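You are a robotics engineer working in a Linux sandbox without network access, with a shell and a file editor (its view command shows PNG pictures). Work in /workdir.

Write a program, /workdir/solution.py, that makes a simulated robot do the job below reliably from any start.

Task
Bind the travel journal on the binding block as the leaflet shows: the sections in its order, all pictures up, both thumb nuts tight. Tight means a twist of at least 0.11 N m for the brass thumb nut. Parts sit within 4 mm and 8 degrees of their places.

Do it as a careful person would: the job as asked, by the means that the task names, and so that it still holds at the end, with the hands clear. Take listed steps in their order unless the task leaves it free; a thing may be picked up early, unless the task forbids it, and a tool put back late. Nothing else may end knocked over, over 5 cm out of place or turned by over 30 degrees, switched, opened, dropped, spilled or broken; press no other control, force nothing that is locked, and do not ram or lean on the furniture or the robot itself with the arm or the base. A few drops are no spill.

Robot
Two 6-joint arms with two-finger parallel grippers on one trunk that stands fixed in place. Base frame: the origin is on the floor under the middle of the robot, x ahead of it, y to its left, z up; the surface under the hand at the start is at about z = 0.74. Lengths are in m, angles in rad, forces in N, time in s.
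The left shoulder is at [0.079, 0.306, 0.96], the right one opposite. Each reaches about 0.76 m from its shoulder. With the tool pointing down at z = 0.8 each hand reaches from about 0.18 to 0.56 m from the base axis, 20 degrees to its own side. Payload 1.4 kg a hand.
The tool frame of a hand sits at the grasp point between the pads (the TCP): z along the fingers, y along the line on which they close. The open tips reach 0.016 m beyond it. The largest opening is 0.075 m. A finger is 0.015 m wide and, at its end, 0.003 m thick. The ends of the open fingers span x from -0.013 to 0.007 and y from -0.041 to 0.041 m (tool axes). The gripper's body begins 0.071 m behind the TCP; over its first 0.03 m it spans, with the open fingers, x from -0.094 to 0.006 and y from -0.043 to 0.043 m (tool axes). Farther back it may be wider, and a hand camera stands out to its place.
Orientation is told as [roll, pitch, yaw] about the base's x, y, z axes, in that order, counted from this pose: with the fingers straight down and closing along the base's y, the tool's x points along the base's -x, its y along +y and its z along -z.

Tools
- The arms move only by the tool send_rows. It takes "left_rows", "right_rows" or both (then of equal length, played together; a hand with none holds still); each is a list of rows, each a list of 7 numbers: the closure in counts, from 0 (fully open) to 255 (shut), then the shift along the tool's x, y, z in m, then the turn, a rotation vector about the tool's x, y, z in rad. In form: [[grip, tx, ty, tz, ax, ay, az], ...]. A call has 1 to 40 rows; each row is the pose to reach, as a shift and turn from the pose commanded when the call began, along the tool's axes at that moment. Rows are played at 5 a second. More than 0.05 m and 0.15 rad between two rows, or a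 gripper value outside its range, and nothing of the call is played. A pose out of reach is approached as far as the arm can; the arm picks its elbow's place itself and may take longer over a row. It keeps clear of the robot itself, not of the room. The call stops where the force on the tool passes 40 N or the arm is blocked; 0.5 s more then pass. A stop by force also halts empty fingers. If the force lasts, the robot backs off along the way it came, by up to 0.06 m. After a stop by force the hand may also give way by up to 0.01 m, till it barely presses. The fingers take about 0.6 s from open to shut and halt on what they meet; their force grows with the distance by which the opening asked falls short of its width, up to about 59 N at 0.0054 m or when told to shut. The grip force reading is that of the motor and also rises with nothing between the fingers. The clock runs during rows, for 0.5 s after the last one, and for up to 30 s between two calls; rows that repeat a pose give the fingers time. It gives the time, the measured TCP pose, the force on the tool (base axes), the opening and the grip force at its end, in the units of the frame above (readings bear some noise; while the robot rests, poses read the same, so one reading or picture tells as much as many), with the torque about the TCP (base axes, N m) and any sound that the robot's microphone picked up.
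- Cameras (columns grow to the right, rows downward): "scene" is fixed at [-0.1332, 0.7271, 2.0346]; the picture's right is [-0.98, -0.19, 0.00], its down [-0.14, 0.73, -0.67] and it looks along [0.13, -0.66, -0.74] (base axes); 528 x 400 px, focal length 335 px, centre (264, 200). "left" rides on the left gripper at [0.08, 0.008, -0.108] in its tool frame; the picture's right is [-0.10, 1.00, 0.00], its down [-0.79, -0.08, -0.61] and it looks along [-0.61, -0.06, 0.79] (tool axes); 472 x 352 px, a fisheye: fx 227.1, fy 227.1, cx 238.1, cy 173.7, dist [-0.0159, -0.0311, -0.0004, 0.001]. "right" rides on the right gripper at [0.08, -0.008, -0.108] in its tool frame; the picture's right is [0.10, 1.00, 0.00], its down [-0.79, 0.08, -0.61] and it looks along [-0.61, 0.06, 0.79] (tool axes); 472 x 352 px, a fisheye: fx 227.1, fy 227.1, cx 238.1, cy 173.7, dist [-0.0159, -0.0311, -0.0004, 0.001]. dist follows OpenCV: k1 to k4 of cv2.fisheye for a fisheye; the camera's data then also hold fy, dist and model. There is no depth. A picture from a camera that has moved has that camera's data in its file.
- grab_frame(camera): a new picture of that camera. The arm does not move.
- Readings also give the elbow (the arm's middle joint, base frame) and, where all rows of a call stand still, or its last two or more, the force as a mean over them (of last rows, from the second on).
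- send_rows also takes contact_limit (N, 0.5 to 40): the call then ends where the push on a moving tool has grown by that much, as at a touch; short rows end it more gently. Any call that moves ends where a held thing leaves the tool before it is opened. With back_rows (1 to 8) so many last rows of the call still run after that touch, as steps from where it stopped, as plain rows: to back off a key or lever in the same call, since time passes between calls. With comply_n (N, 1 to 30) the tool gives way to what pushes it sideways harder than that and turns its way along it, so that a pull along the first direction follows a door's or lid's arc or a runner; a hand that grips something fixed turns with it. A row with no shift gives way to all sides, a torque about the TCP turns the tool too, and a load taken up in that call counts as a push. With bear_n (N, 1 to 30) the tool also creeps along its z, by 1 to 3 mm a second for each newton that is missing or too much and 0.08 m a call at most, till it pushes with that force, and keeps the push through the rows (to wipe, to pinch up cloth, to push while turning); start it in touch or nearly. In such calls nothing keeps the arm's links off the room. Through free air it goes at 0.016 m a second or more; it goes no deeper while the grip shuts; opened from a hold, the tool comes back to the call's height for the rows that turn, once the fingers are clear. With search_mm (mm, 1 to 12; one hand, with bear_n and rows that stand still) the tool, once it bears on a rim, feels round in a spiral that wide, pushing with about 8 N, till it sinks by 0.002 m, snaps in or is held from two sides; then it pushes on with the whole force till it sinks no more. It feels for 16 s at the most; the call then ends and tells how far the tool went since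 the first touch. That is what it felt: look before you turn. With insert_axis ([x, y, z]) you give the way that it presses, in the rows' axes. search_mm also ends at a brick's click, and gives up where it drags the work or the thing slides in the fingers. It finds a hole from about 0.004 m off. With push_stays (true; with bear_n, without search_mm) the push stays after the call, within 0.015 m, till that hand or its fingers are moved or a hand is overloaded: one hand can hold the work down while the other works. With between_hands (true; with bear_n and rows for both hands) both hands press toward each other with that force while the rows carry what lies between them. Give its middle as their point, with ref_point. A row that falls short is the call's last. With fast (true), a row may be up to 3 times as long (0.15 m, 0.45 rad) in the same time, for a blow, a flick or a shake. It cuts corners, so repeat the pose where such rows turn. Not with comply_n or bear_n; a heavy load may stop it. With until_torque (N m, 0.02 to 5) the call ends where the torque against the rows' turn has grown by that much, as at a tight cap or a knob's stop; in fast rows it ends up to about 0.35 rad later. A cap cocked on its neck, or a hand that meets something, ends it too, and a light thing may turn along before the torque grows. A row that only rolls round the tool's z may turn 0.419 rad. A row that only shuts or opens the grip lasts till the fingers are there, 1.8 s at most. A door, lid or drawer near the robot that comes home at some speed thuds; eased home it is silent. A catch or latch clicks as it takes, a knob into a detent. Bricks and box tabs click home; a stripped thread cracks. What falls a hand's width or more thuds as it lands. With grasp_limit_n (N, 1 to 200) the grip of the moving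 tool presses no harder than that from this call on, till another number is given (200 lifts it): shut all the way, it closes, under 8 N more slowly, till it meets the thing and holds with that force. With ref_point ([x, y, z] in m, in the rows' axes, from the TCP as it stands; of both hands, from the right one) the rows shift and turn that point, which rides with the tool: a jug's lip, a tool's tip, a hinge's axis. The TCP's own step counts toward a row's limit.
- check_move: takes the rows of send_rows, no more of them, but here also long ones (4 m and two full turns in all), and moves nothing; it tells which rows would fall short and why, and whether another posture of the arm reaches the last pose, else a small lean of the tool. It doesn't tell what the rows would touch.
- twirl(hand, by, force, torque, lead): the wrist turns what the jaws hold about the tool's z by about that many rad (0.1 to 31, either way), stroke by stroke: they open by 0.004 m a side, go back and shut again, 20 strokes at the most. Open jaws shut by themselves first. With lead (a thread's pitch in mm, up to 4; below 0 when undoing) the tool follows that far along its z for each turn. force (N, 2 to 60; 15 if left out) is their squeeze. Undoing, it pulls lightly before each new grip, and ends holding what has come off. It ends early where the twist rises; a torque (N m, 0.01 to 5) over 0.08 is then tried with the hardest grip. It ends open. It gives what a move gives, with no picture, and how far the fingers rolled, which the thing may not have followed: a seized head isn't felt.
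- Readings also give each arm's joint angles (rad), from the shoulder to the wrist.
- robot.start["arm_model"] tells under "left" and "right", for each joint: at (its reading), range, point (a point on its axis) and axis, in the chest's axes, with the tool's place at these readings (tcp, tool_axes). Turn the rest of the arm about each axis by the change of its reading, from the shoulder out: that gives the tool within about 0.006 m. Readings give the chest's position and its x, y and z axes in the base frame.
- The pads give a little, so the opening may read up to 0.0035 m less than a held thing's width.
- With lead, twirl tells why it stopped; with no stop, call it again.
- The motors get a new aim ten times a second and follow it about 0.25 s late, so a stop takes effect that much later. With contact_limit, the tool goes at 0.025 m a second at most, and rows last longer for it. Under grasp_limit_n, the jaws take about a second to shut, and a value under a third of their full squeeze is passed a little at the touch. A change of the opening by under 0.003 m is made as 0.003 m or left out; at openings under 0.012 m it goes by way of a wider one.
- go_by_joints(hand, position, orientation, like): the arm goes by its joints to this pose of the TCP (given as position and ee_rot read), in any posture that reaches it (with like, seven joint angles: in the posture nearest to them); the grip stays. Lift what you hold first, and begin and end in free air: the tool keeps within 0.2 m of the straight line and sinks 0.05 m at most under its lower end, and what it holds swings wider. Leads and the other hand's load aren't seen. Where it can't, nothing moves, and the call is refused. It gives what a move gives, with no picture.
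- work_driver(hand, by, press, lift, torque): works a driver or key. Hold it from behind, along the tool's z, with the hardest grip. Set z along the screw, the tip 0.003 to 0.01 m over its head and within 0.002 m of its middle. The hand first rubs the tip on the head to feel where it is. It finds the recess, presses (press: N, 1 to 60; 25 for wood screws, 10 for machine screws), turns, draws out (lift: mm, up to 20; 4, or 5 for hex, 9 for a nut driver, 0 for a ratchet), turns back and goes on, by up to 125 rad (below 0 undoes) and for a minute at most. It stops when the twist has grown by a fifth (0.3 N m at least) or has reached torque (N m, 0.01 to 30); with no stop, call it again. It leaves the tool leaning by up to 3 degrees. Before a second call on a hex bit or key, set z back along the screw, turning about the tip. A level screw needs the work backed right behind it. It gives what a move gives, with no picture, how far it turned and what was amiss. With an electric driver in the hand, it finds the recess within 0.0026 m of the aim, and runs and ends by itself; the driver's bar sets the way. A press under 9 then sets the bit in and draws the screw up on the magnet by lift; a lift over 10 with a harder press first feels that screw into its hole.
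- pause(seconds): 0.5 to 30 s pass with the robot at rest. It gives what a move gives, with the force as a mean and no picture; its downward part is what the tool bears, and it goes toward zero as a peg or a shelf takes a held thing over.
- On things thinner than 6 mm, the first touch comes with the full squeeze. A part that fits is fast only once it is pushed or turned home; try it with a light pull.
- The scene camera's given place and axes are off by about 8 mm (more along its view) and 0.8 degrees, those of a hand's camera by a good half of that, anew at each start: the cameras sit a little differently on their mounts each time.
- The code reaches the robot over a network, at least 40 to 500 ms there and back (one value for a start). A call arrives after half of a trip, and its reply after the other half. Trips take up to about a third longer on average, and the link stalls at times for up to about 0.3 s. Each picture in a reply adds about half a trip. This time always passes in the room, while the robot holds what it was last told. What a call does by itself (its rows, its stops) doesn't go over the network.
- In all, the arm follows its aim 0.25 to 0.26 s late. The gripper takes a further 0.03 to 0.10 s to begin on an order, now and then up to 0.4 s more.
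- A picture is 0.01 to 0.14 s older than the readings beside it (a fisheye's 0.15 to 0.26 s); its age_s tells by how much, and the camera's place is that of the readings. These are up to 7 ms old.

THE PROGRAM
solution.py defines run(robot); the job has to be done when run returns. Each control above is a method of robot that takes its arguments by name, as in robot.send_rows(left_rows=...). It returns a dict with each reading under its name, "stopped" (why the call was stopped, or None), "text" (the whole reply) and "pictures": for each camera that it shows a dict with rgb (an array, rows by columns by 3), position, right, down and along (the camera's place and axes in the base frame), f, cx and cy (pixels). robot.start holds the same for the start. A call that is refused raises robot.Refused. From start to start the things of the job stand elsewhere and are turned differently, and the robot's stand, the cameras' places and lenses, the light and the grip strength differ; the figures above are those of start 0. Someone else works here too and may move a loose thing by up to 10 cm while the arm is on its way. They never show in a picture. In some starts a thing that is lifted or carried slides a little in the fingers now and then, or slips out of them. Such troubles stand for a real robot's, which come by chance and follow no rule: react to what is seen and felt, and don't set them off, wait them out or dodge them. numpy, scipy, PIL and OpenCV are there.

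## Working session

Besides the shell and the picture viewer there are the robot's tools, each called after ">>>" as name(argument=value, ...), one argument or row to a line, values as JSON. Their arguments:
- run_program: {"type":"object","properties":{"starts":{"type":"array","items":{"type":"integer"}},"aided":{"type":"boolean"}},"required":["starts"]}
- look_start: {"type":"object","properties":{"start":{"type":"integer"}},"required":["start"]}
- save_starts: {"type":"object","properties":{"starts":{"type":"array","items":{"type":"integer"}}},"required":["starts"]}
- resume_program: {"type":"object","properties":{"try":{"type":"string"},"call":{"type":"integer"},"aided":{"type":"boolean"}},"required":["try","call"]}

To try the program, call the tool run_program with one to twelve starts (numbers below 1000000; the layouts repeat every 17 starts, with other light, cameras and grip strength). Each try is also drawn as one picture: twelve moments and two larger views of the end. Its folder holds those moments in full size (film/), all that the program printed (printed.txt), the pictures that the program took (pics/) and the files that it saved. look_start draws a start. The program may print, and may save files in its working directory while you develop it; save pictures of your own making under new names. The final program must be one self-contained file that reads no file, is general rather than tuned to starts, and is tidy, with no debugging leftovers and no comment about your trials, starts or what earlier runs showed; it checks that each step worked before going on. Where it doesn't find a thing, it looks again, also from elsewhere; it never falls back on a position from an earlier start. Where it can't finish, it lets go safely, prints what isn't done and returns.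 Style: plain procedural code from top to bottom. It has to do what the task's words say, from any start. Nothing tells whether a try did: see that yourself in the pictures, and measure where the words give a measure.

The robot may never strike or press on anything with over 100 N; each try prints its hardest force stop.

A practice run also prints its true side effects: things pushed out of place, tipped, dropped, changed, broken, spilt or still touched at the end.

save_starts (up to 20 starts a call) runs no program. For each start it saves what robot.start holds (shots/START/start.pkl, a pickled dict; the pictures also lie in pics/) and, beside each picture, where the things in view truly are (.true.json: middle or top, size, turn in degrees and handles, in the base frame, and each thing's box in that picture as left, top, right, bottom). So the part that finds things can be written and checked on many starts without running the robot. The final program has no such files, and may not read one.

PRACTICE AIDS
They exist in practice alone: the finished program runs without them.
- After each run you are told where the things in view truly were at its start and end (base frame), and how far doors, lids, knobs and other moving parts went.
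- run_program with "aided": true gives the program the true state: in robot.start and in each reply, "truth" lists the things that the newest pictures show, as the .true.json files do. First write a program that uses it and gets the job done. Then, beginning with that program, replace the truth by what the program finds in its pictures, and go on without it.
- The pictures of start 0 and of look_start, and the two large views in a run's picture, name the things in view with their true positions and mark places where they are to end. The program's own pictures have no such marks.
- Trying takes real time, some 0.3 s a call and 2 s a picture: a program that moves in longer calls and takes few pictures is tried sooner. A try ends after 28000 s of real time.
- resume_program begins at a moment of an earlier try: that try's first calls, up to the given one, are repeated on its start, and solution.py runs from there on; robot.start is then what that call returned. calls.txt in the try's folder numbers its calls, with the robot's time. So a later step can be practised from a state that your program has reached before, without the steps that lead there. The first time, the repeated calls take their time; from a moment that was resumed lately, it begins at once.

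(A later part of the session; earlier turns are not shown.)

View /workdir/v/a.png

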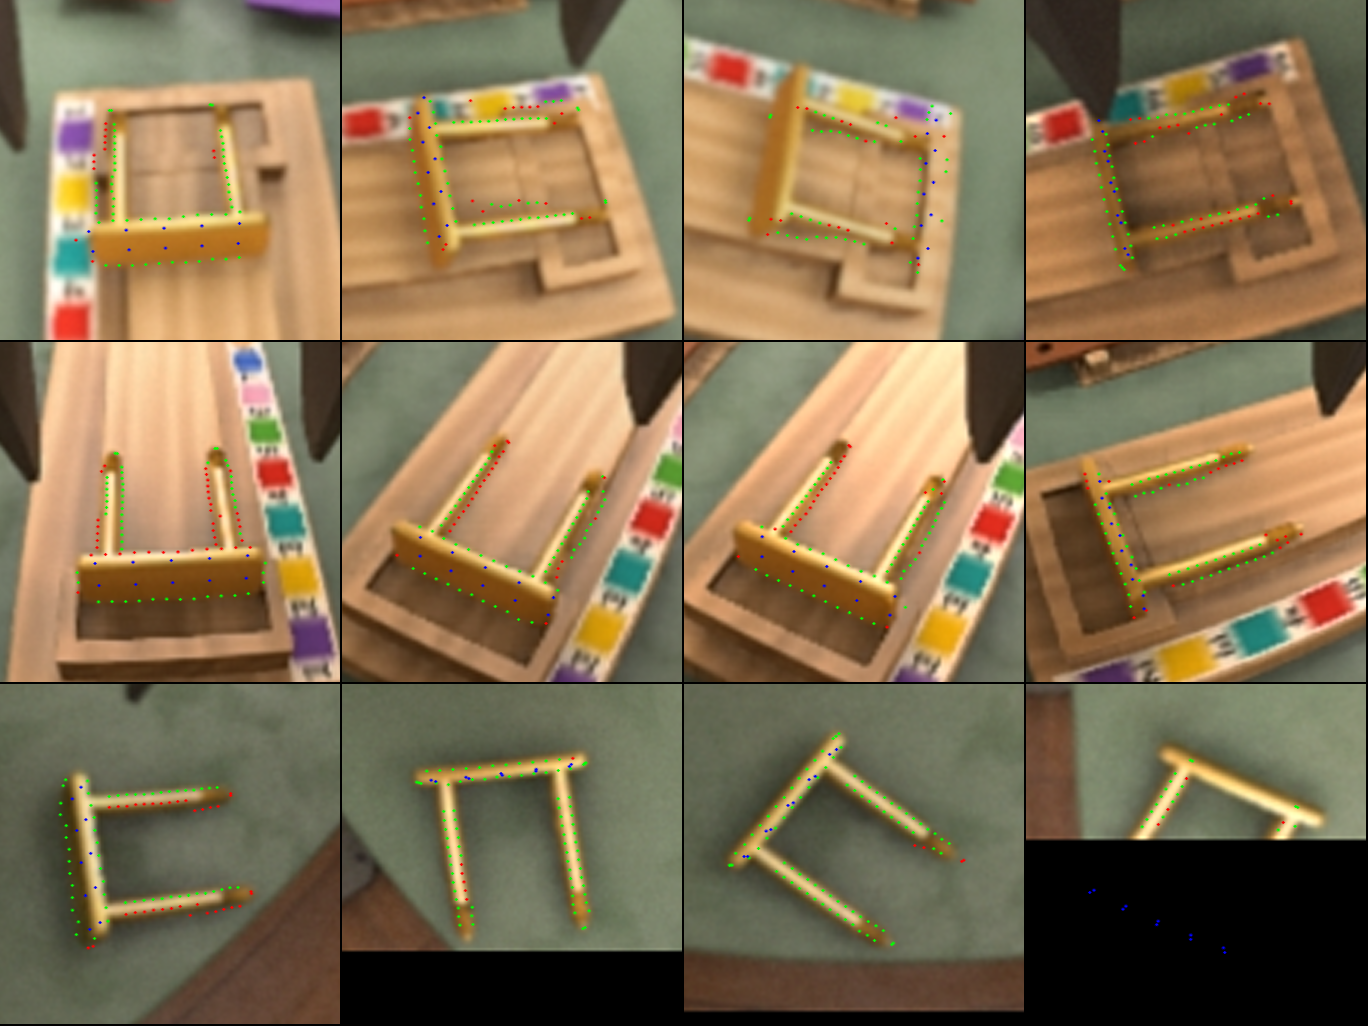

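```bash
cd /workdir && ls && wc -l src/*.py
```

```text
__pycache__
a.py
ba.py
build.py
bv.py
bv2.py
bv3.py
camtrue.pkl
cj.py
cols.pkl
crop.py
d1.txt
d2.txt
data.py
dev.py
dry.py
dry.sh
dry2.py
dv.py
e1.py
e10.py
e11.py
e12.py
e13.py
e14.py
e15.py
e16.py
e17.py
e18.py
e2.py
e3.py
e30.py
e4.py
e40.py
e41.py
e42.py
e43.py
e44.py
e45.py
e46.py
e5.py
e6.py
e7.py
e8.py
e9.py
ed.py
ev.py
ev2.py
fb.pkl
fb.py
fb2.py
fb3.py
fingercal.py
fingercal2.py
fr.py
harness.py
hd.py
keep.py
keep2.py
kin.py
l4.py
l4b.py
lay.pkl
lay.py
lg.py
mk72.py
mksurv.py
mont.py
nb.pkl
nb.py
obs.pkl
old
oor.py
ov.py
pics
pl.pkl
pl.py
pl2.py
pl3.py
pl4.py
qs.py
rect.pkl
runs
shots
sight.pkl
solution.py
src
src_bak_035
src_bak_039
st.sh
start0
surv
sv.py
t1.py
t2.py
t3.py
t30.py
t31.py
t32.py
t33.py
t34.py
t35.py
t36.pkl
t36.py
t4.py
t40.py
t41.py
t42.py
t43.py
t44.py
t45.py
t46.py
t47.py
t48.py
t49.py
t5.py
t50.py
t51.py
t52.py
t53.py
t54.py
t55.py
t56.py
t6.py
t60.py
t61.py
t62.py
t63.py
t64.py
t65.py
t66.py
t67.py
t68.py
t69.py
t7.py
t70.py
t71.py
t72.py
t73.py
t74.py
t75.py
t76.py
t77.py
t78.py
t79.py
t8.py
t80.py
t9.py
tips.py
tr.sh
truth.py
tt.py
v
vis.py
x1.py
x2.py
x_bar.py
   156 src/10_geometry.py
   321 src/20_camera.py
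   297 src/30_arms.py
   232 src/40_models.py
   225 src/42_spotting.py
   173 src/45_travel.py
   182 src/50_survey.py
   254 src/52_finding.py
   314 src/55_grasps.py
   219 src/60_handling.py
   296 src/70_steps.py
   101 src/80_screwing.py
    38 src/90_run.py
  2808 total
```

```bash
cd /workdir && cat src/70_steps.py src/52_finding.py
```

```text
# ---------------------------------------------------------------- the bar, the plates and the rings

# Where to try next after a miss: along the line of sight and across it.
RETRIES = 1e-3 * np.array([(0, 0), (0, 0), (2, 0), (-2, 0), (0, 1.5), (0, -1.5), (4, 0), (-4, 0), (1, 0), (-1, 0)])
# The same for the bar: along its length, and turned.
BAR_RETRIES = 1e-3 * np.array([(0, 0), (1.4, 0), (-1.4, 0), (0, 25), (0, -25), (2.7, 0), (-2.7, 0), (0, 0)])
# Where to urge the bar on the pocket's rim, across its base and along it; friction takes most of the way.
RUBS = 1e-3 * np.array([(0, 0), (7, 0), (-7, 0), (7, 4), (-7, 4), (7, -4), (-7, -4)])
# Once it has sunk it is urged both ways along its length, as one end may still lie on the rim.
SETTLING_RUBS = 1e-3 * np.array([(0, 5), (0, -5), (0, 1)])
POSTS_SPREAD = np.array([0.001, 0.001, 0.0003, 0.005, 0.005, 0.02])


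def retry_offset(view, point, retry):
    toward = unit((view.T[:3, 3] - point) * (1, 1, 0))
    return retry[0] * toward + retry[1] * np.cross(UP, toward)


def too_high(arm, T, point):
    """How far a point of the held thing is above where it would be with the thing at T."""
    return apply(tool_of(arm) @ arm.held.T, point)[2] - apply(T, point)[2]


def feel_height(job, arm, T, doubt):
    """Stands the held part at T for a moment, to learn how low it sits in the fingers; by up to doubt the touch may be off."""
    travel(job, arm, within_reach(arm, hold_at(arm, shifted(T, UP * 0.012))), rest=0)
    move(job, arm, within_reach(arm, hold_at(arm, shifted(T, UP * -0.0055))), speed=0.02)
    view, lower = look(job, arm), too_high(arm, T, (0, 0, 0))
    part = tool_of(arm) @ arm.held.T
    arm.held.T = inverse(tool_of(arm)) @ slid_to(view, part, part[2, 3] - lower + np.clip(lower / 2, -doubt, doubt))
    see_held(job, view)


def enter(job, arm, T, point, depth):
    """Lowers the held thing through the pose where a point of it should enter, and on by depth.

    The shoulder alone brings it there, so that no other joint's friction can spoil the aim.
    """
    at, height = apply(arm.held.T, point), apply(T, point)[2]
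    q = arm.q + arm.play
    inside = sunk(arm, q, at, height - 0.0015)
    path = [q + share * (inside - q) for share in eased(abs(inside - q)[1], 0.005)]
    path += straight_path(arm, tool_at(arm, inside), shifted(tool_at(arm, inside), UP * (0.0015 - depth)), 0.02)
    follow(job, arm, path)


def line_up(job, arm, T, point, within):
    """Holds the held thing a little above a pose, so that a point of it is on target when the shoulder sinks."""
    goal, at = hold_at(arm, T), apply(arm.held.T, point)
    above = tool_at(arm, sunk(arm, joints_at(arm, goal), at, apply(T, point)[2] + 0.0045))
    move(job, arm, shifted(above, UP * 0.003), above, speed=0.05)
    settle(job, arm, goal, at, within, tries=6, ahead=True)


def block_in(job, view):
    """The block's pose as the carrying hand sees it, or None; once the posts stand on it, they show it too."""
    seen = see_block(job, view)
    B = job.things["block"].T if seen is None else seen
    if view.arm.held.name != "bar":
        lowest, tips = stack_height(job) + 0.007, (0, 0, POST_TOP)
        fit = fit_outline(past_load(view), B @ POCKET, lambda eye: post_edges(eye, lowest), POSTS_SPREAD, (3, 2, 2))
        if fit.support > 0.5:
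            return between(shifted(B, apply(fit.T, tips) - apply(B @ POCKET, tips)), job.things["block"].T, 0.35)
    return seen


def look_at_block(job, arm):
    """A picture by the carrying hand, and the block's pose in it; if it is hidden, the hand steps aside for a look."""
    start, view = tool_of(arm), look(job, arm)
    see_held(job, view)
    B, ahead = block_in(job, view), unit(start[:3, 0] * (1, 1, 0))
    for way in (ahead, np.cross(UP, ahead), np.cross(ahead, UP)):
        aside = within_reach(arm, shifted(start, 0.05 * way + 0.01 * UP))
        if B is None and room_at(arm, aside[None])[1][0] > -0.03:
            travel(job, arm, aside)
            B = block_in(job, look(job, arm))
            travel(job, arm, start)
    if B is None:
        job.things["block"].sure = False
        raise RuntimeError("the block is not where it was")
    return view, B


def checking_views(job, arm, point, away):
    """Pictures of what a hand has just let go, as many as are asked for: first from where it is, then from two sides."""
    yield look(job, arm)
    for swing in (0.75, -0.75):
        yield look_at(job, point, away, swing)


def bar_is_seated(job, arm):
    """Whether two views show the bar's base in the pocket and its posts upright."""
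    verdicts = []
    for view in checking_views(job, arm, apply(job.things["block"].T @ POCKET, (0, 0, 0.03)), 0.07):
        B = see(job, past_things(job, view, ["bar"]), "block", seen=0.2)
        seat = (job.things["block"].T if B is None else B) @ POCKET
        fit = fit_small(placed(view), seat, "bar", (0.002, 0.002, 0.001, 0.05, 0.05, 0.04))
        if B is not None and fit.support > 0.6:
            foot, top = apply(fit.T, np.outer((0.004, 0.05), UP)) - apply(seat, np.outer((0.004, 0.05), UP))
            ray = unit(seat[:3, 3] - view.T[:3, 3])
            verdicts.append(np.linalg.norm(np.cross(foot, ray)) < 0.0018 and abs(top @ unit(np.cross(ray, UP))) < 0.0025)
        if len(verdicts) == 2:
            break
    return bool(verdicts) and all(verdicts)


def stand_bar_on_block(job, goals):
    """Stands the bar on the block beside its pocket, where it rights itself and can be taken anew at a known height."""
    B, along = job.things["block"].T, np.array([-0.025, 0, 0.025, 0.05])
    spots = places_at("bar", job.things["bar"].T, apply(B, np.outer(along, (1, 0, 0))), 3 * np.abs(along))
    plan = fetch(job, "bar", stops_for(job, "bar", spots, goals, 0.03), 0.03)
    travel(job, plan.arm, within_reach(plan.arm, hold_at(plan.arm, shifted(plan.goal.T, UP * 0.015))))
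    plan.goal.T = look_at_block(job, plan.arm)[1] @ inverse(B) @ plan.goal.T
    put_down(job, plan.arm, plan.goal)


def rub_in(job, arm, T):
    """Sets the held bar down at T, on the pocket's rim, and slides it about by the wrist. Returns whether it sank."""
    at, start = arm.held.T[:3, 3], arm.q + arm.play
    pressed = sunk(arm, start, at, T[2, 3] - 0.0065)
    _, axes, points = chain(arm.hand, pressed)
    levers = np.cross(axes, T[:3, 3] - points)[:, :2].T * (0, 0, 0, 1, 1, 0)

    def rub_along(start, rubs):
        path = []
        for end in pressed + rubs @ (np.linalg.pinv(levers) @ T[:2, :2]).T:
            path += [start + share * (end - start) for share in eased(np.abs(end - start).max(), 0.006)]
            start = end
        follow(job, arm, path)
        return start

    for rub in RUBS:
        start = rub_along(start, rub[None])
        if too_high(arm, T, (0, 0, 0)) < -0.0025:
            rub_along(start, SETTLING_RUBS)
            return True
    return False


def set_bar(job):
    seats = [POCKET, POCKET @ flat_pose(0, 0, 0, np.pi)]
    for _ in range(5):
        find(job, "bar")
        goals = [goal_at(job.things["block"].T @ seat, slant_cost=4) for seat in seats]
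        if abs(job.things["bar"].T[2, 3] - BLOCK_Z) < 0.002 and lean_of(job.things["bar"].T) < 0.1:
            break
        stand_bar_on_block(job, goals)
    plan = fetch(job, "bar", goals, 0.03)
    arm, rim = plan.arm, seats[plan.goal is goals[1]] @ pose(-POCKET[2, 3] * UP)
    feel_height(job, arm, job.things["block"].T @ pose((0.022, 0, 0)) @ rim, 0)
    for along, twist in BAR_RETRIES:
        travel(job, arm, hold_at(arm, shifted(job.things["block"].T @ rim, UP * 0.014)))
        view, B = look_at_block(job, arm)
        T = slid_to(view, B @ rim, BLOCK_Z) @ flat_pose(0, along, 0, twist)
        line_up(job, arm, T, (0, 0, 0), (0.0007, 0.001, 0.035, 0.008))
        if rub_in(job, arm, T):
            break
    else:
        raise RuntimeError("the bar does not go into its pocket")
    let_go(job, arm)
    if not bar_is_seated(job, arm):
        raise RuntimeError("the bar is not in its pocket")
    note_on_block(job, "bar", POCKET)


def beside(arm, T, B):
    """The tool pose moved off the block's side, toward the robot, so that the camera sees past the load."""
    across = B[:3, 1] * -np.sign(B[:3, 1] @ turn((0, 0, bearing(arm, T[:3, 3])[0]))[:, 0])
    options = np.array([shifted(T, way * across) for way in (0.09, 0.075, 0.06, -0.075)])
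    return within_reach(arm, options[np.minimum(room_at(arm, options)[1], 0).argmax()])


def plate_is_down(job, arm, name, seat):
    T = job.things["block"].T @ seat
    for view in checking_views(job, arm, T[:3, 3], 0.06):
        fit = fit_outline(view, T, outline_of(name), (0.003, 0.003, 0.002, 0.02, 0.02, 0.05), (8, 5, 3, 2, 2))
        if fit.support > 0.45 and np.abs(apply(fit.T, HOLES) - apply(T, HOLES)).max() < 0.0065 and lean_of(fit.T) < 0.1:
            return True
    return False


def lay_plate(job, name):
    seat = pose((0, 0, stack_height(job) + thickness(name)))
    entry = POCKET[2, 3] + POST_TOP + thickness(name)
    plan = fetch(job, name, [goal_at(shifted(job.things["block"].T @ seat, UP * 0.013), slant_cost=1)], entry - seat[2, 3] - 0.008)
    arm, holes = plan.arm, HOLES.mean(0)
    for retry in RETRIES:
        B = job.things["block"].T
        travel(job, arm, beside(arm, hold_at(arm, B @ pose((0, 0, entry + 0.008))), B))
        view, B = look_at_block(job, arm)
        B = shifted(B, retry_offset(view, apply(B, holes), retry))
        travel(job, arm, within_reach(arm, hold_at(arm, B @ pose((0, 0, entry + 0.011)))), rest=0)
        for _ in range(3):
            line_up(job, arm, B @ pose((0, 0, entry)), holes, (0.0007, 0.001, 0.035, 0.015))
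            if see_held(job, look(job, arm)) < 0.0012:
                break
        tips = apply(hold_at(arm, np.eye(4)), hand_points(arm.opening))[:, 2].min()
        release = seat[2, 3] - thickness(name) - min(tips, -thickness(name) - 0.003) + 0.0015
        depth = np.clip(entry - release, 0.007, 0.01)
        enter(job, arm, B @ pose((0, 0, entry)), holes, depth)
        see_held(job, look(job, arm))
        if too_high(arm, B @ pose((0, 0, entry)), holes) < -0.55 * depth:
            break
        lift(job, arm, 0.01)
    else:
        raise RuntimeError("the %s does not go over the posts" % name)
    if release < entry - 0.012:
        move(job, arm, hold_at(arm, B @ pose((0, 0, release))), speed=0.04)
        if too_high(arm, B @ pose((0, 0, release)), holes) > 0.007:
            raise RuntimeError("the %s sticks on the posts" % name)
    let_go(job, arm)
    if not plate_is_down(job, arm, name, seat):
        raise RuntimeError("the %s does not lie on the stack" % name)
    note_on_block(job, name, seat)


def feel_nut(job, arm, R):
    """Feels how low the held nut sits in the fingers, on a free spot of the front cover."""
    boxes, height = obstacles(job), stack_height(job) + NUT_HEIGHT / 2
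    spots = [pose(apply(job.things["block"].T, (u, 0, height)), R) for u in np.arange(-0.045, 0.03, 0.015)]
    T = min(spots, key=lambda T: 9 * (not hand_fits(boxes, hold_at(arm, T), arm.opening + 0.004))
            + min(strain(arm, hold_at(arm, T)[None], 0.01)[0], 5))
    feel_height(job, arm, T, 0.001)


def thread_ring(job, name, hole, half, lowest):
    """Puts a washer or a nut over a post and lets it go there; half is half its height, and lowest where it comes to rest."""
    tip = hole + (0, 0, POCKET[2, 3] + POST_TOP)
    spot = apply(job.things["block"].T, tip)
    plan = fetch(job, name, [goal_at(flat_pose(*spot, yaw), slant_cost=9) for yaw in np.arange(24) * np.pi / 12], half + 0.016)
    arm, R = plan.arm, plan.goal.T[:3, :3]
    if name in NUTS:
        feel_nut(job, arm, R)
    away = unit((spot - (hold_at(arm, plan.goal.T) @ arm.mount)[:3, 3]) * (1, 1, 0))
    for misses, retry in enumerate(RETRIES):
        travel(job, arm, within_reach(arm, hold_at(arm, pose(spot + 0.008 * away + UP * (half + 0.02), R))))
        view, B = look_at_block(job, arm)
        if name in WASHERS and misses and not arm.held.seen:
            raise RuntimeError("the %s has tipped in the fingers" % name)
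        spot = apply(B, tip) + retry_offset(view, apply(B, tip), retry)
        entry, enough = pose(spot + UP * half, R), 0.006 if name in WASHERS else 0.003
        line_up(job, arm, entry, (0, 0, 0), (0.0005, 0.001, 0.05, 0.1))
        enter(job, arm, entry, (0, 0, 0), 0.007)
        if 0.002 < -too_high(arm, entry, (0, 0, 0)) < enough:
            move(job, arm, shifted(tool_of(arm), UP * -enough), speed=0.02)
        if -too_high(arm, entry, (0, 0, 0)) > enough:
            break
    else:
        raise RuntimeError("the %s does not go over its post" % name)
    let_go(job, arm, 0.015)
    seat = pose(hole + (0, 0, lowest))
    T = shifted(job.things["block"].T @ seat, (spot - apply(job.things["block"].T, tip)) * (0.5, 0.5, 0))
    merits = []
    for view in checking_views(job, arm, T[:3, 3], 0.04):
        fit = fit_small(view, T, kind_of(name))
        merits.append(fit.merit * (np.linalg.norm(fit.T[:3, 3] - T[:3, 3]) < 0.0045))
        if np.mean(merits) > 0.48:
            return note_on_block(job, name, seat)
    raise RuntimeError("the %s is not on its post" % name)


def put_washer(job, name, hole):
    thread_ring(job, name, hole, WASHER_HEIGHT / 2, stack_height(job) + WASHER_HEIGHT / 2)


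def put_nut(job, name, hole):
    thread_ring(job, name, hole, NUT_HEIGHT / 2, POCKET[2, 3] + POST_TOP)


def square_stack(job):
    """Evens up the stack's sides between the fingers.

    They go down near the posts, where the plates cannot fan out and get under them, and then along the stack.
    """
    find_block(job)
    B, width = job.things["block"].T, 2 * PLATE_HALF[1]
    grasps = [grasp((-0.035, 0, 0.012), yaw, tilt, roll, width, abs(tilt) + 20 * abs(roll), -0.001, spare=0.019)
              for yaw in (0, np.pi) for tilt in np.radians((-24, -12, 0, 12, 24, 33)) for roll in (0, -0.03, 0.03)]
    goals = [goal_at(B @ pose((way, 0, 0)), 12 * (0.09 - way)) for way in np.arange(0, 0.091, 0.015)]
    plan = plan_move(job, "front", B, grasps, goals, 0.045)
    if plan is None:
        return
    arm = plan.arm
    arm.gap = FULL_OPENING
    travel(job, arm, within_reach(arm, shifted(B @ plan.grasp.T, UP * 0.046)))
    seen = see_block(job, look(job, arm))
    first, last = ((B if seen is None else seen) @ inverse(B) @ T @ plan.grasp.T for T in (B, plan.goal.T))
    settle(job, arm, shifted(first, UP * 0.046), within=(0.0015, 0.003, 0.03, 0.03), tries=2)
    move(job, arm, first, speed=0.03)
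    move(job, arm, last, speed=0.04)
    if settle(job, arm, last, within=(0.0007, 0.002, 0.015, 0.015), tries=3) < 5:
        set_grip(job, arm, 0, 10, 8)
        set_grip(job, arm, FULL_OPENING, rows=4)
    lift(job, arm, 0.048)


# ---------------------------------------------------------------- looking again

def fits_well(fit, seen=0.4):
    return fit.support > 0.6 and fit.seen > seen


def has_moved(before, now, leeway=1.0):
    return distance(before, now) > 0.004 * leeway or abs(wrap(yaw_of(before) - yaw_of(now))) > 0.02 * leeway


def lean_of(T):
    return np.arccos(np.clip(T[2, 2], -1, 1))


def hole_contrast(view, T):
    """How much a plate's holes stand out from it, or None if they are out of sight."""
    contrasts = []
    for hole in HOLES:
        inner, outer = (colour_at(view, apply(T, hole + ring(radius, 0))) for radius in (0.0015, 0.006))
        if inner is not None and outer is not None:
            contrasts.append(np.linalg.norm(inner - outer) / (np.linalg.norm(outer) + 20))
    return np.mean(contrasts) if contrasts else None


def holes_first(view, T):
    """The pose of a plain plate, turned round if its holes show at the other end."""
    turned = T @ flat_pose(0, 0, 0, np.pi)
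    here, there = hole_contrast(view, T), hole_contrast(view, turned)
    return turned if here is not None and there is not None and there > 2 * here + 0.08 else T


def see(job, view, name, outline=None, seen=0.4):
    """A thing's pose as this view has it, if it is about where it was last; the arms learn from the sighting."""
    thing, outline = job.things[name], outline or outline_of(name)
    if name not in FLAT_THINGS:
        turned = 0.15 if is_lying(thing.T) else 1  # one view tells little of how a lying part is turned
        fit = fit_small(view, thing.T, kind_of(name), STANDING * (0.5, 0.5, 0.5, 1, 1, turned))
        if fit.merit < 0.4 and (fit.support < 0.7 or fit.seen < 0.8):
            return None
        return slid_to(view, fit.T, thing.T[2, 3]) if thing.level else fit.T
    fit = fit_flat(view, thing.T, outline, LEVEL if thing.level else 2 * CLOSE)
    if not thing.level:
        return fit.T if fits_well(fit, seen) else None
    moved = has_moved(thing.T, fit.T)
    if moved and (fit.support < 0.8 or fit.seen < 0.45):
        fit, moved = fit_outline(view, thing.T, outline, LEVEL, (5, 3, 2, 2)), False
    if not fits_well(fit, seen) or (not moved and has_moved(thing.T, fit.T, 1.6)):
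        return None
    free = fit_outline(view, fit.T, outline, 3 * CLOSE, (3, 2))
    if moved:
        thing = job.things[name] = thing_at(levelled(fit.T, thing.T[2, 3]), level=True)
    note_sighting(job, view, free, thing)
    calibrate(job, 1)
    T = inverse(view.T) @ fit.T
    fit = fit_outline(placed(view), levelled(view.T @ T, (view.T @ T)[2, 3]), outline, LEVEL, (3, 2))
    return levelled(fit.T, fit.T[2, 3])


def over_block(job, T):
    return (np.abs(apply(inverse(job.things["block"].T), T[:3, 3])[:2]) < BLOCK_HALF).all()


def spot_on_block(job, view, kind):
    """The small parts that lie on top of the block or of its stack."""
    rise = UP * (BLOCK_Z + stack_height(job) - (PEG_Z if kind == "washer" else TABLE_Z))
    fits = spot_small(Record(**{**vars(view), "T": shifted(view.T, -rise)}), kind)
    for fit in fits:
        fit.T = shifted(fit.T, rise)
    return [fit for fit in fits if over_block(job, fit.T)]


def resting(job, T, name):
    """A small part's pose, moved to the nearest height at which such a part rests there, unless it leans on something."""
    if 0.25 < abs(T[2, 2]) < 0.99:
        return T
    floors, reach = (TABLE_Z, BOARD_Z), 0.0045
    if name in WASHERS and not is_lying(T):
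        floors, reach = ((TABLE_Z, BOARD_Z, PEG_Z), reach) if name in job.handled else ((TABLE_Z, PEG_Z), 0.008)
    if any((np.abs(apply(inverse(rest), T[:3, 3])[:2]) < rest_boxes(plate)[0][1][:2]).all() for plate, rest in job.rests.items()):
        floors = (TRAY_Z, REST_Z)
    if over_block(job, T):
        floors = (BLOCK_Z + BLOCK_BASE, BLOCK_Z + stack_height(job))
    steps = np.array(floors) - TABLE_Z + table_height(T, kind_of(name)) - T[2, 3]
    step = steps[np.abs(steps).argmin()]
    return shifted(T, UP * step) if abs(step) < reach else T


def has_room(job, T, name):
    """Whether a small part could be there: within reach, not in the air and not inside another thing."""
    middle = apply(T, corners_of(name).mean(0, keepdims=True))
    boxes = obstacles(job, [name], rests=False)
    under = np.r_[middle[0, :2], apply(T, corners_of(name))[:, 2].min() - 0.025]
    borne_up = under[2] < TABLE_Z or clearance(boxes, under[None])[0] < 0.02
    return middle[0, 0] < 0.77 and abs(middle[0, 1]) < 0.62 and borne_up and clearance(boxes, middle)[0] > 0


def sized_bar(job, sightings, T):
    """The bar's pose at T, or at another height if its size in the views suits that better."""
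    guesses = [T] + [slid_to(view, fit.T, resting(job, fit.T, "bar")[2, 3]) for view, fit in sightings]
    options = [[fit_small(view, T, "bar", (0.001, 0.001, 0.0005, 0.01, 0.01, 0.03)) for view, _ in sightings] for T in guesses]
    first, second = max(options, key=lambda fits: sum(fit.merit for fit in fits))
    return between(first.T, second.T, 0.5)


def washer_stance(sightings, T):
    """The stance, flat or on its edge and turned whichever way, that suits the sightings of a washer at T best."""
    guesses = [pose(T[:3, 3])] + [flat_pose(*T[:3, 3], yaw) @ LYING_RING for yaw in np.arange(8) * np.pi / 8]
    return max((fit_in_views([view for view, _ in sightings], guess, "washer") for guess in guesses), key=lambda fit: fit.merit).T


def nut_stance(sightings, T):
    """The same for a nut, whose outline is much alike in every stance."""
    def merit(stance):
        fits = [(view, fit_small(view, shifted(stance, fit.T[:3, 3]), "nut", STANDING * (0.5, 0.5, 1, 1, 1, 0.1))) for view, fit in sightings]
        return np.mean([fit.support + nut_marks(view, fit.T) for view, fit in fits]) + 0.4 * stance[2, 2]

    stances = [np.eye(4)] + [flat_pose(0, 0, 0, yaw) @ LYING_RING for yaw in np.arange(24) * np.pi / 24]
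    return shifted(max(stances, key=merit), T[:3, 3])


def inspect_small(job, name):
    """Looks at a small part from two sides; False if it is not to be seen near its last place."""
    kind, thing, sightings = kind_of(name), job.things[name], []
    others = [other for other in job.things if other != name and other not in FLAT_THINGS]
    for swing in (-0.75, 0.75, 0):
        middle = apply(thing.T, corners_of(name).mean(0))
        view = past_things(job, look_at(job, middle, 0.07 if kind == "bar" else 0.05, swing), others)
        fits = [fit_small(view, thing.T, kind)] + spot_small(past_things(job, view, FLAT_THINGS), kind)
        fits += spot_on_block(job, view, kind) if over_block(job, thing.T) else []
        fit = max(fits, key=lambda fit: fit.merit - 2 * distance(fit.T, thing.T))
        if fit.merit > 0.5 and distance(fit.T, thing.T) < 0.16:
            sightings.append((view, fit))
            place = agreed_places(sightings, kind)[0]
            agreed = (place.misses < 0.0065).sum() > 1
            thing.T = resting(job, place.T if agreed else fit.T, name)
            if agreed and has_room(job, thing.T, name):
                if kind == "bar":
                    thing.T = resting(job, sized_bar(job, sightings[-2:], thing.T), name)
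                elif kind == "nut":
                    thing.T = resting(job, nut_stance(sightings, thing.T), name)
                elif any(is_lying(fit.T) for _, fit in sightings):
                    thing.T = resting(job, washer_stance(sightings, thing.T), name)
                return True
        elif not sightings and swing > 0:
            break
    return False


def plate_places(view, name, heights):
    """The poses at which a picture shows this plate."""
    fits = [spot_flat(view, name, z, 2 * ROUGH) for z in heights]
    return sorted([fit for fit in fits if fit], key=lambda fit: -fit.count)


def inspect_plate(job, name):
    """Looks at a plate from above; False if it is not to be seen near its last place."""
    for swing in (0, 0.75):
        last = job.things[name].T
        view = look_at(job, last[:3, 3], 0.09, swing)
        fits = [fit_outline(view, last, outline_of(name), ROUGH, (10, 7, 5, 3, 2, 2))]
        if fits[0].support < 0.9 or fits[0].seen < 0.55:
            fits += plate_places(view, name, (last[2, 3], REST_Z + thickness(name)))
            fits += [fit_flat(view, levelled(fit.T, last[2, 3]), outline_of(name), 1.5 * CLOSE) for fit in fits if fit.support > 0.4]
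        fit = max(fits, key=worth)
        if fit.support > 0.65 and fit.seen > 0.55:
            T = holes_first(view, fit.T) if name == "back" else fit.T
            tops = [floor + thickness(name) for floor in (REST_Z, TABLE_Z) if abs(floor + thickness(name) - T[2, 3]) < 0.0045]
            level = bool(tops) and lean_of(T) < 0.03
            job.things[name] = thing_at(levelled(T, tops[0]) if level else T, level)
            if distance(T, last) < 0.05:
                return True
    return False


def views_round(job, point):
    return [look_at(job, point + offset, 0.12, swing) for offset, swing in (
        ((0, 0, 0), 0), ((-0.03, 0.06, 0), 1.1), ((-0.03, -0.06, 0), -1.1), ((-0.1, 0, 0), 0))]


def likely_places(job, views, name):
    if name in PAINTS:
        fits = [fit for view in views for fit in plate_places(view, name, (TABLE_Z + 0.01, BLOCK_Z + 0.015))]
        return [fit.T for fit in sorted(fits, key=lambda fit: -fit.count)[:2]]
    kind, parts = kind_of(name), [other for other in job.things if other not in FLAT_THINGS]
    places = small_places(job, views, kind, list(job.things))[:2] + small_places(job, views, kind, parts)[:2]
    places += agreed_places([(view, fit) for view in views for fit in spot_on_block(job, past_things(job, view, parts), kind)], kind)[:1]
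    if kind == "bar":
        tumbled = [tumbled_bar(views, middle) for middle in brass_crossings(views)[:8]]
        places += [Record(T=bar.T, weight=3 * bar.merit ** 3) for bar in tumbled]
    likely = []
    for place in sorted(places, key=lambda place: -place.weight):
        if place.weight > 0.4 and has_room(job, place.T, name) and all(distance(place.T, T) > 0.01 for T in likely):
            likely.append(place.T)
    return likely


def find(job, name):
    """Makes sure where a thing is: it looks where the thing was, then round that place, then everywhere."""
    inspect = inspect_plate if name in PAINTS else inspect_small
    if name in job.things and (job.things[name].sure or inspect(job, name)):
        job.things[name].sure = True
        return
    last = job.things.pop(name, None)
    for search in range(0 if last else 1, 3):
        views = survey_views(job, (0.05 * (search - 1), 0, 0)) if search else views_round(job, np.r_[last.T[:2, 3], REST_Z])
        for T in likely_places(job, views, name):
            job.things[name] = thing_at(T, sure=False)
            if inspect(job, name):
                job.things[name].sure = True
                return
            del job.things[name]
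    raise RuntimeError("the %s is not to be found" % name)


def stack_height(job):
    return sum(thickness(name) for name, thing in job.things.items() if name in PAINTS and thing.on_block is not None)


def note_on_block(job, name, T):
    """Notes that a part has its place, given in the block's frame."""
    job.things[name] = thing_at(job.things["block"].T @ T)
    job.things[name].on_block = T


def see_block(job, view):
    """The block's pose as this view has it; what lies on the block goes with it."""
    loaded = "bar" in job.things and job.things["bar"].on_block is not None
    clear = past_load(view)
    if loaded:
        clear = without(clear, apply(job.things["block"].T, box_corners((-0.087, -0.031, 0), (0.087, 0.031, stack_height(job)))))
    B = see(job, clear, "block", block_outline(not loaded), 0.12)
    placed(view)
    for thing in job.things.values():
        if thing.on_block is not None:
            thing.T = job.things["block"].T @ thing.on_block
    return B


def find_block(job):
    """Finds the block again, by the top plate once it bears one."""
    stack = [name for name, thing in job.things.items() if name in PAINTS and thing.on_block is not None]
    top = max(stack, key=lambda name: job.things[name].on_block[2, 3]) if stack else "block"
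    for swing, away in ((0, 0.1), (0.75, 0.14), (-0.75, 0.14)):
        view = look_at(job, job.things[top].T[:3, 3], away, swing)
        if see_block(job, view) is not None:
            job.things["block"].sure = True
            return
        fit = spot_flat(view, top, job.things[top].T[2, 3], CLOSE)
        if fit:
            turned = abs(wrap(yaw_of(fit.T) - yaw_of(job.things["block"].T))) > np.pi / 2
            job.things["block"] = thing_at(levelled(fit.T @ flat_pose(0, 0, 0, np.pi * turned), BLOCK_Z), level=True)
    raise RuntimeError("the block is not to be found")
```

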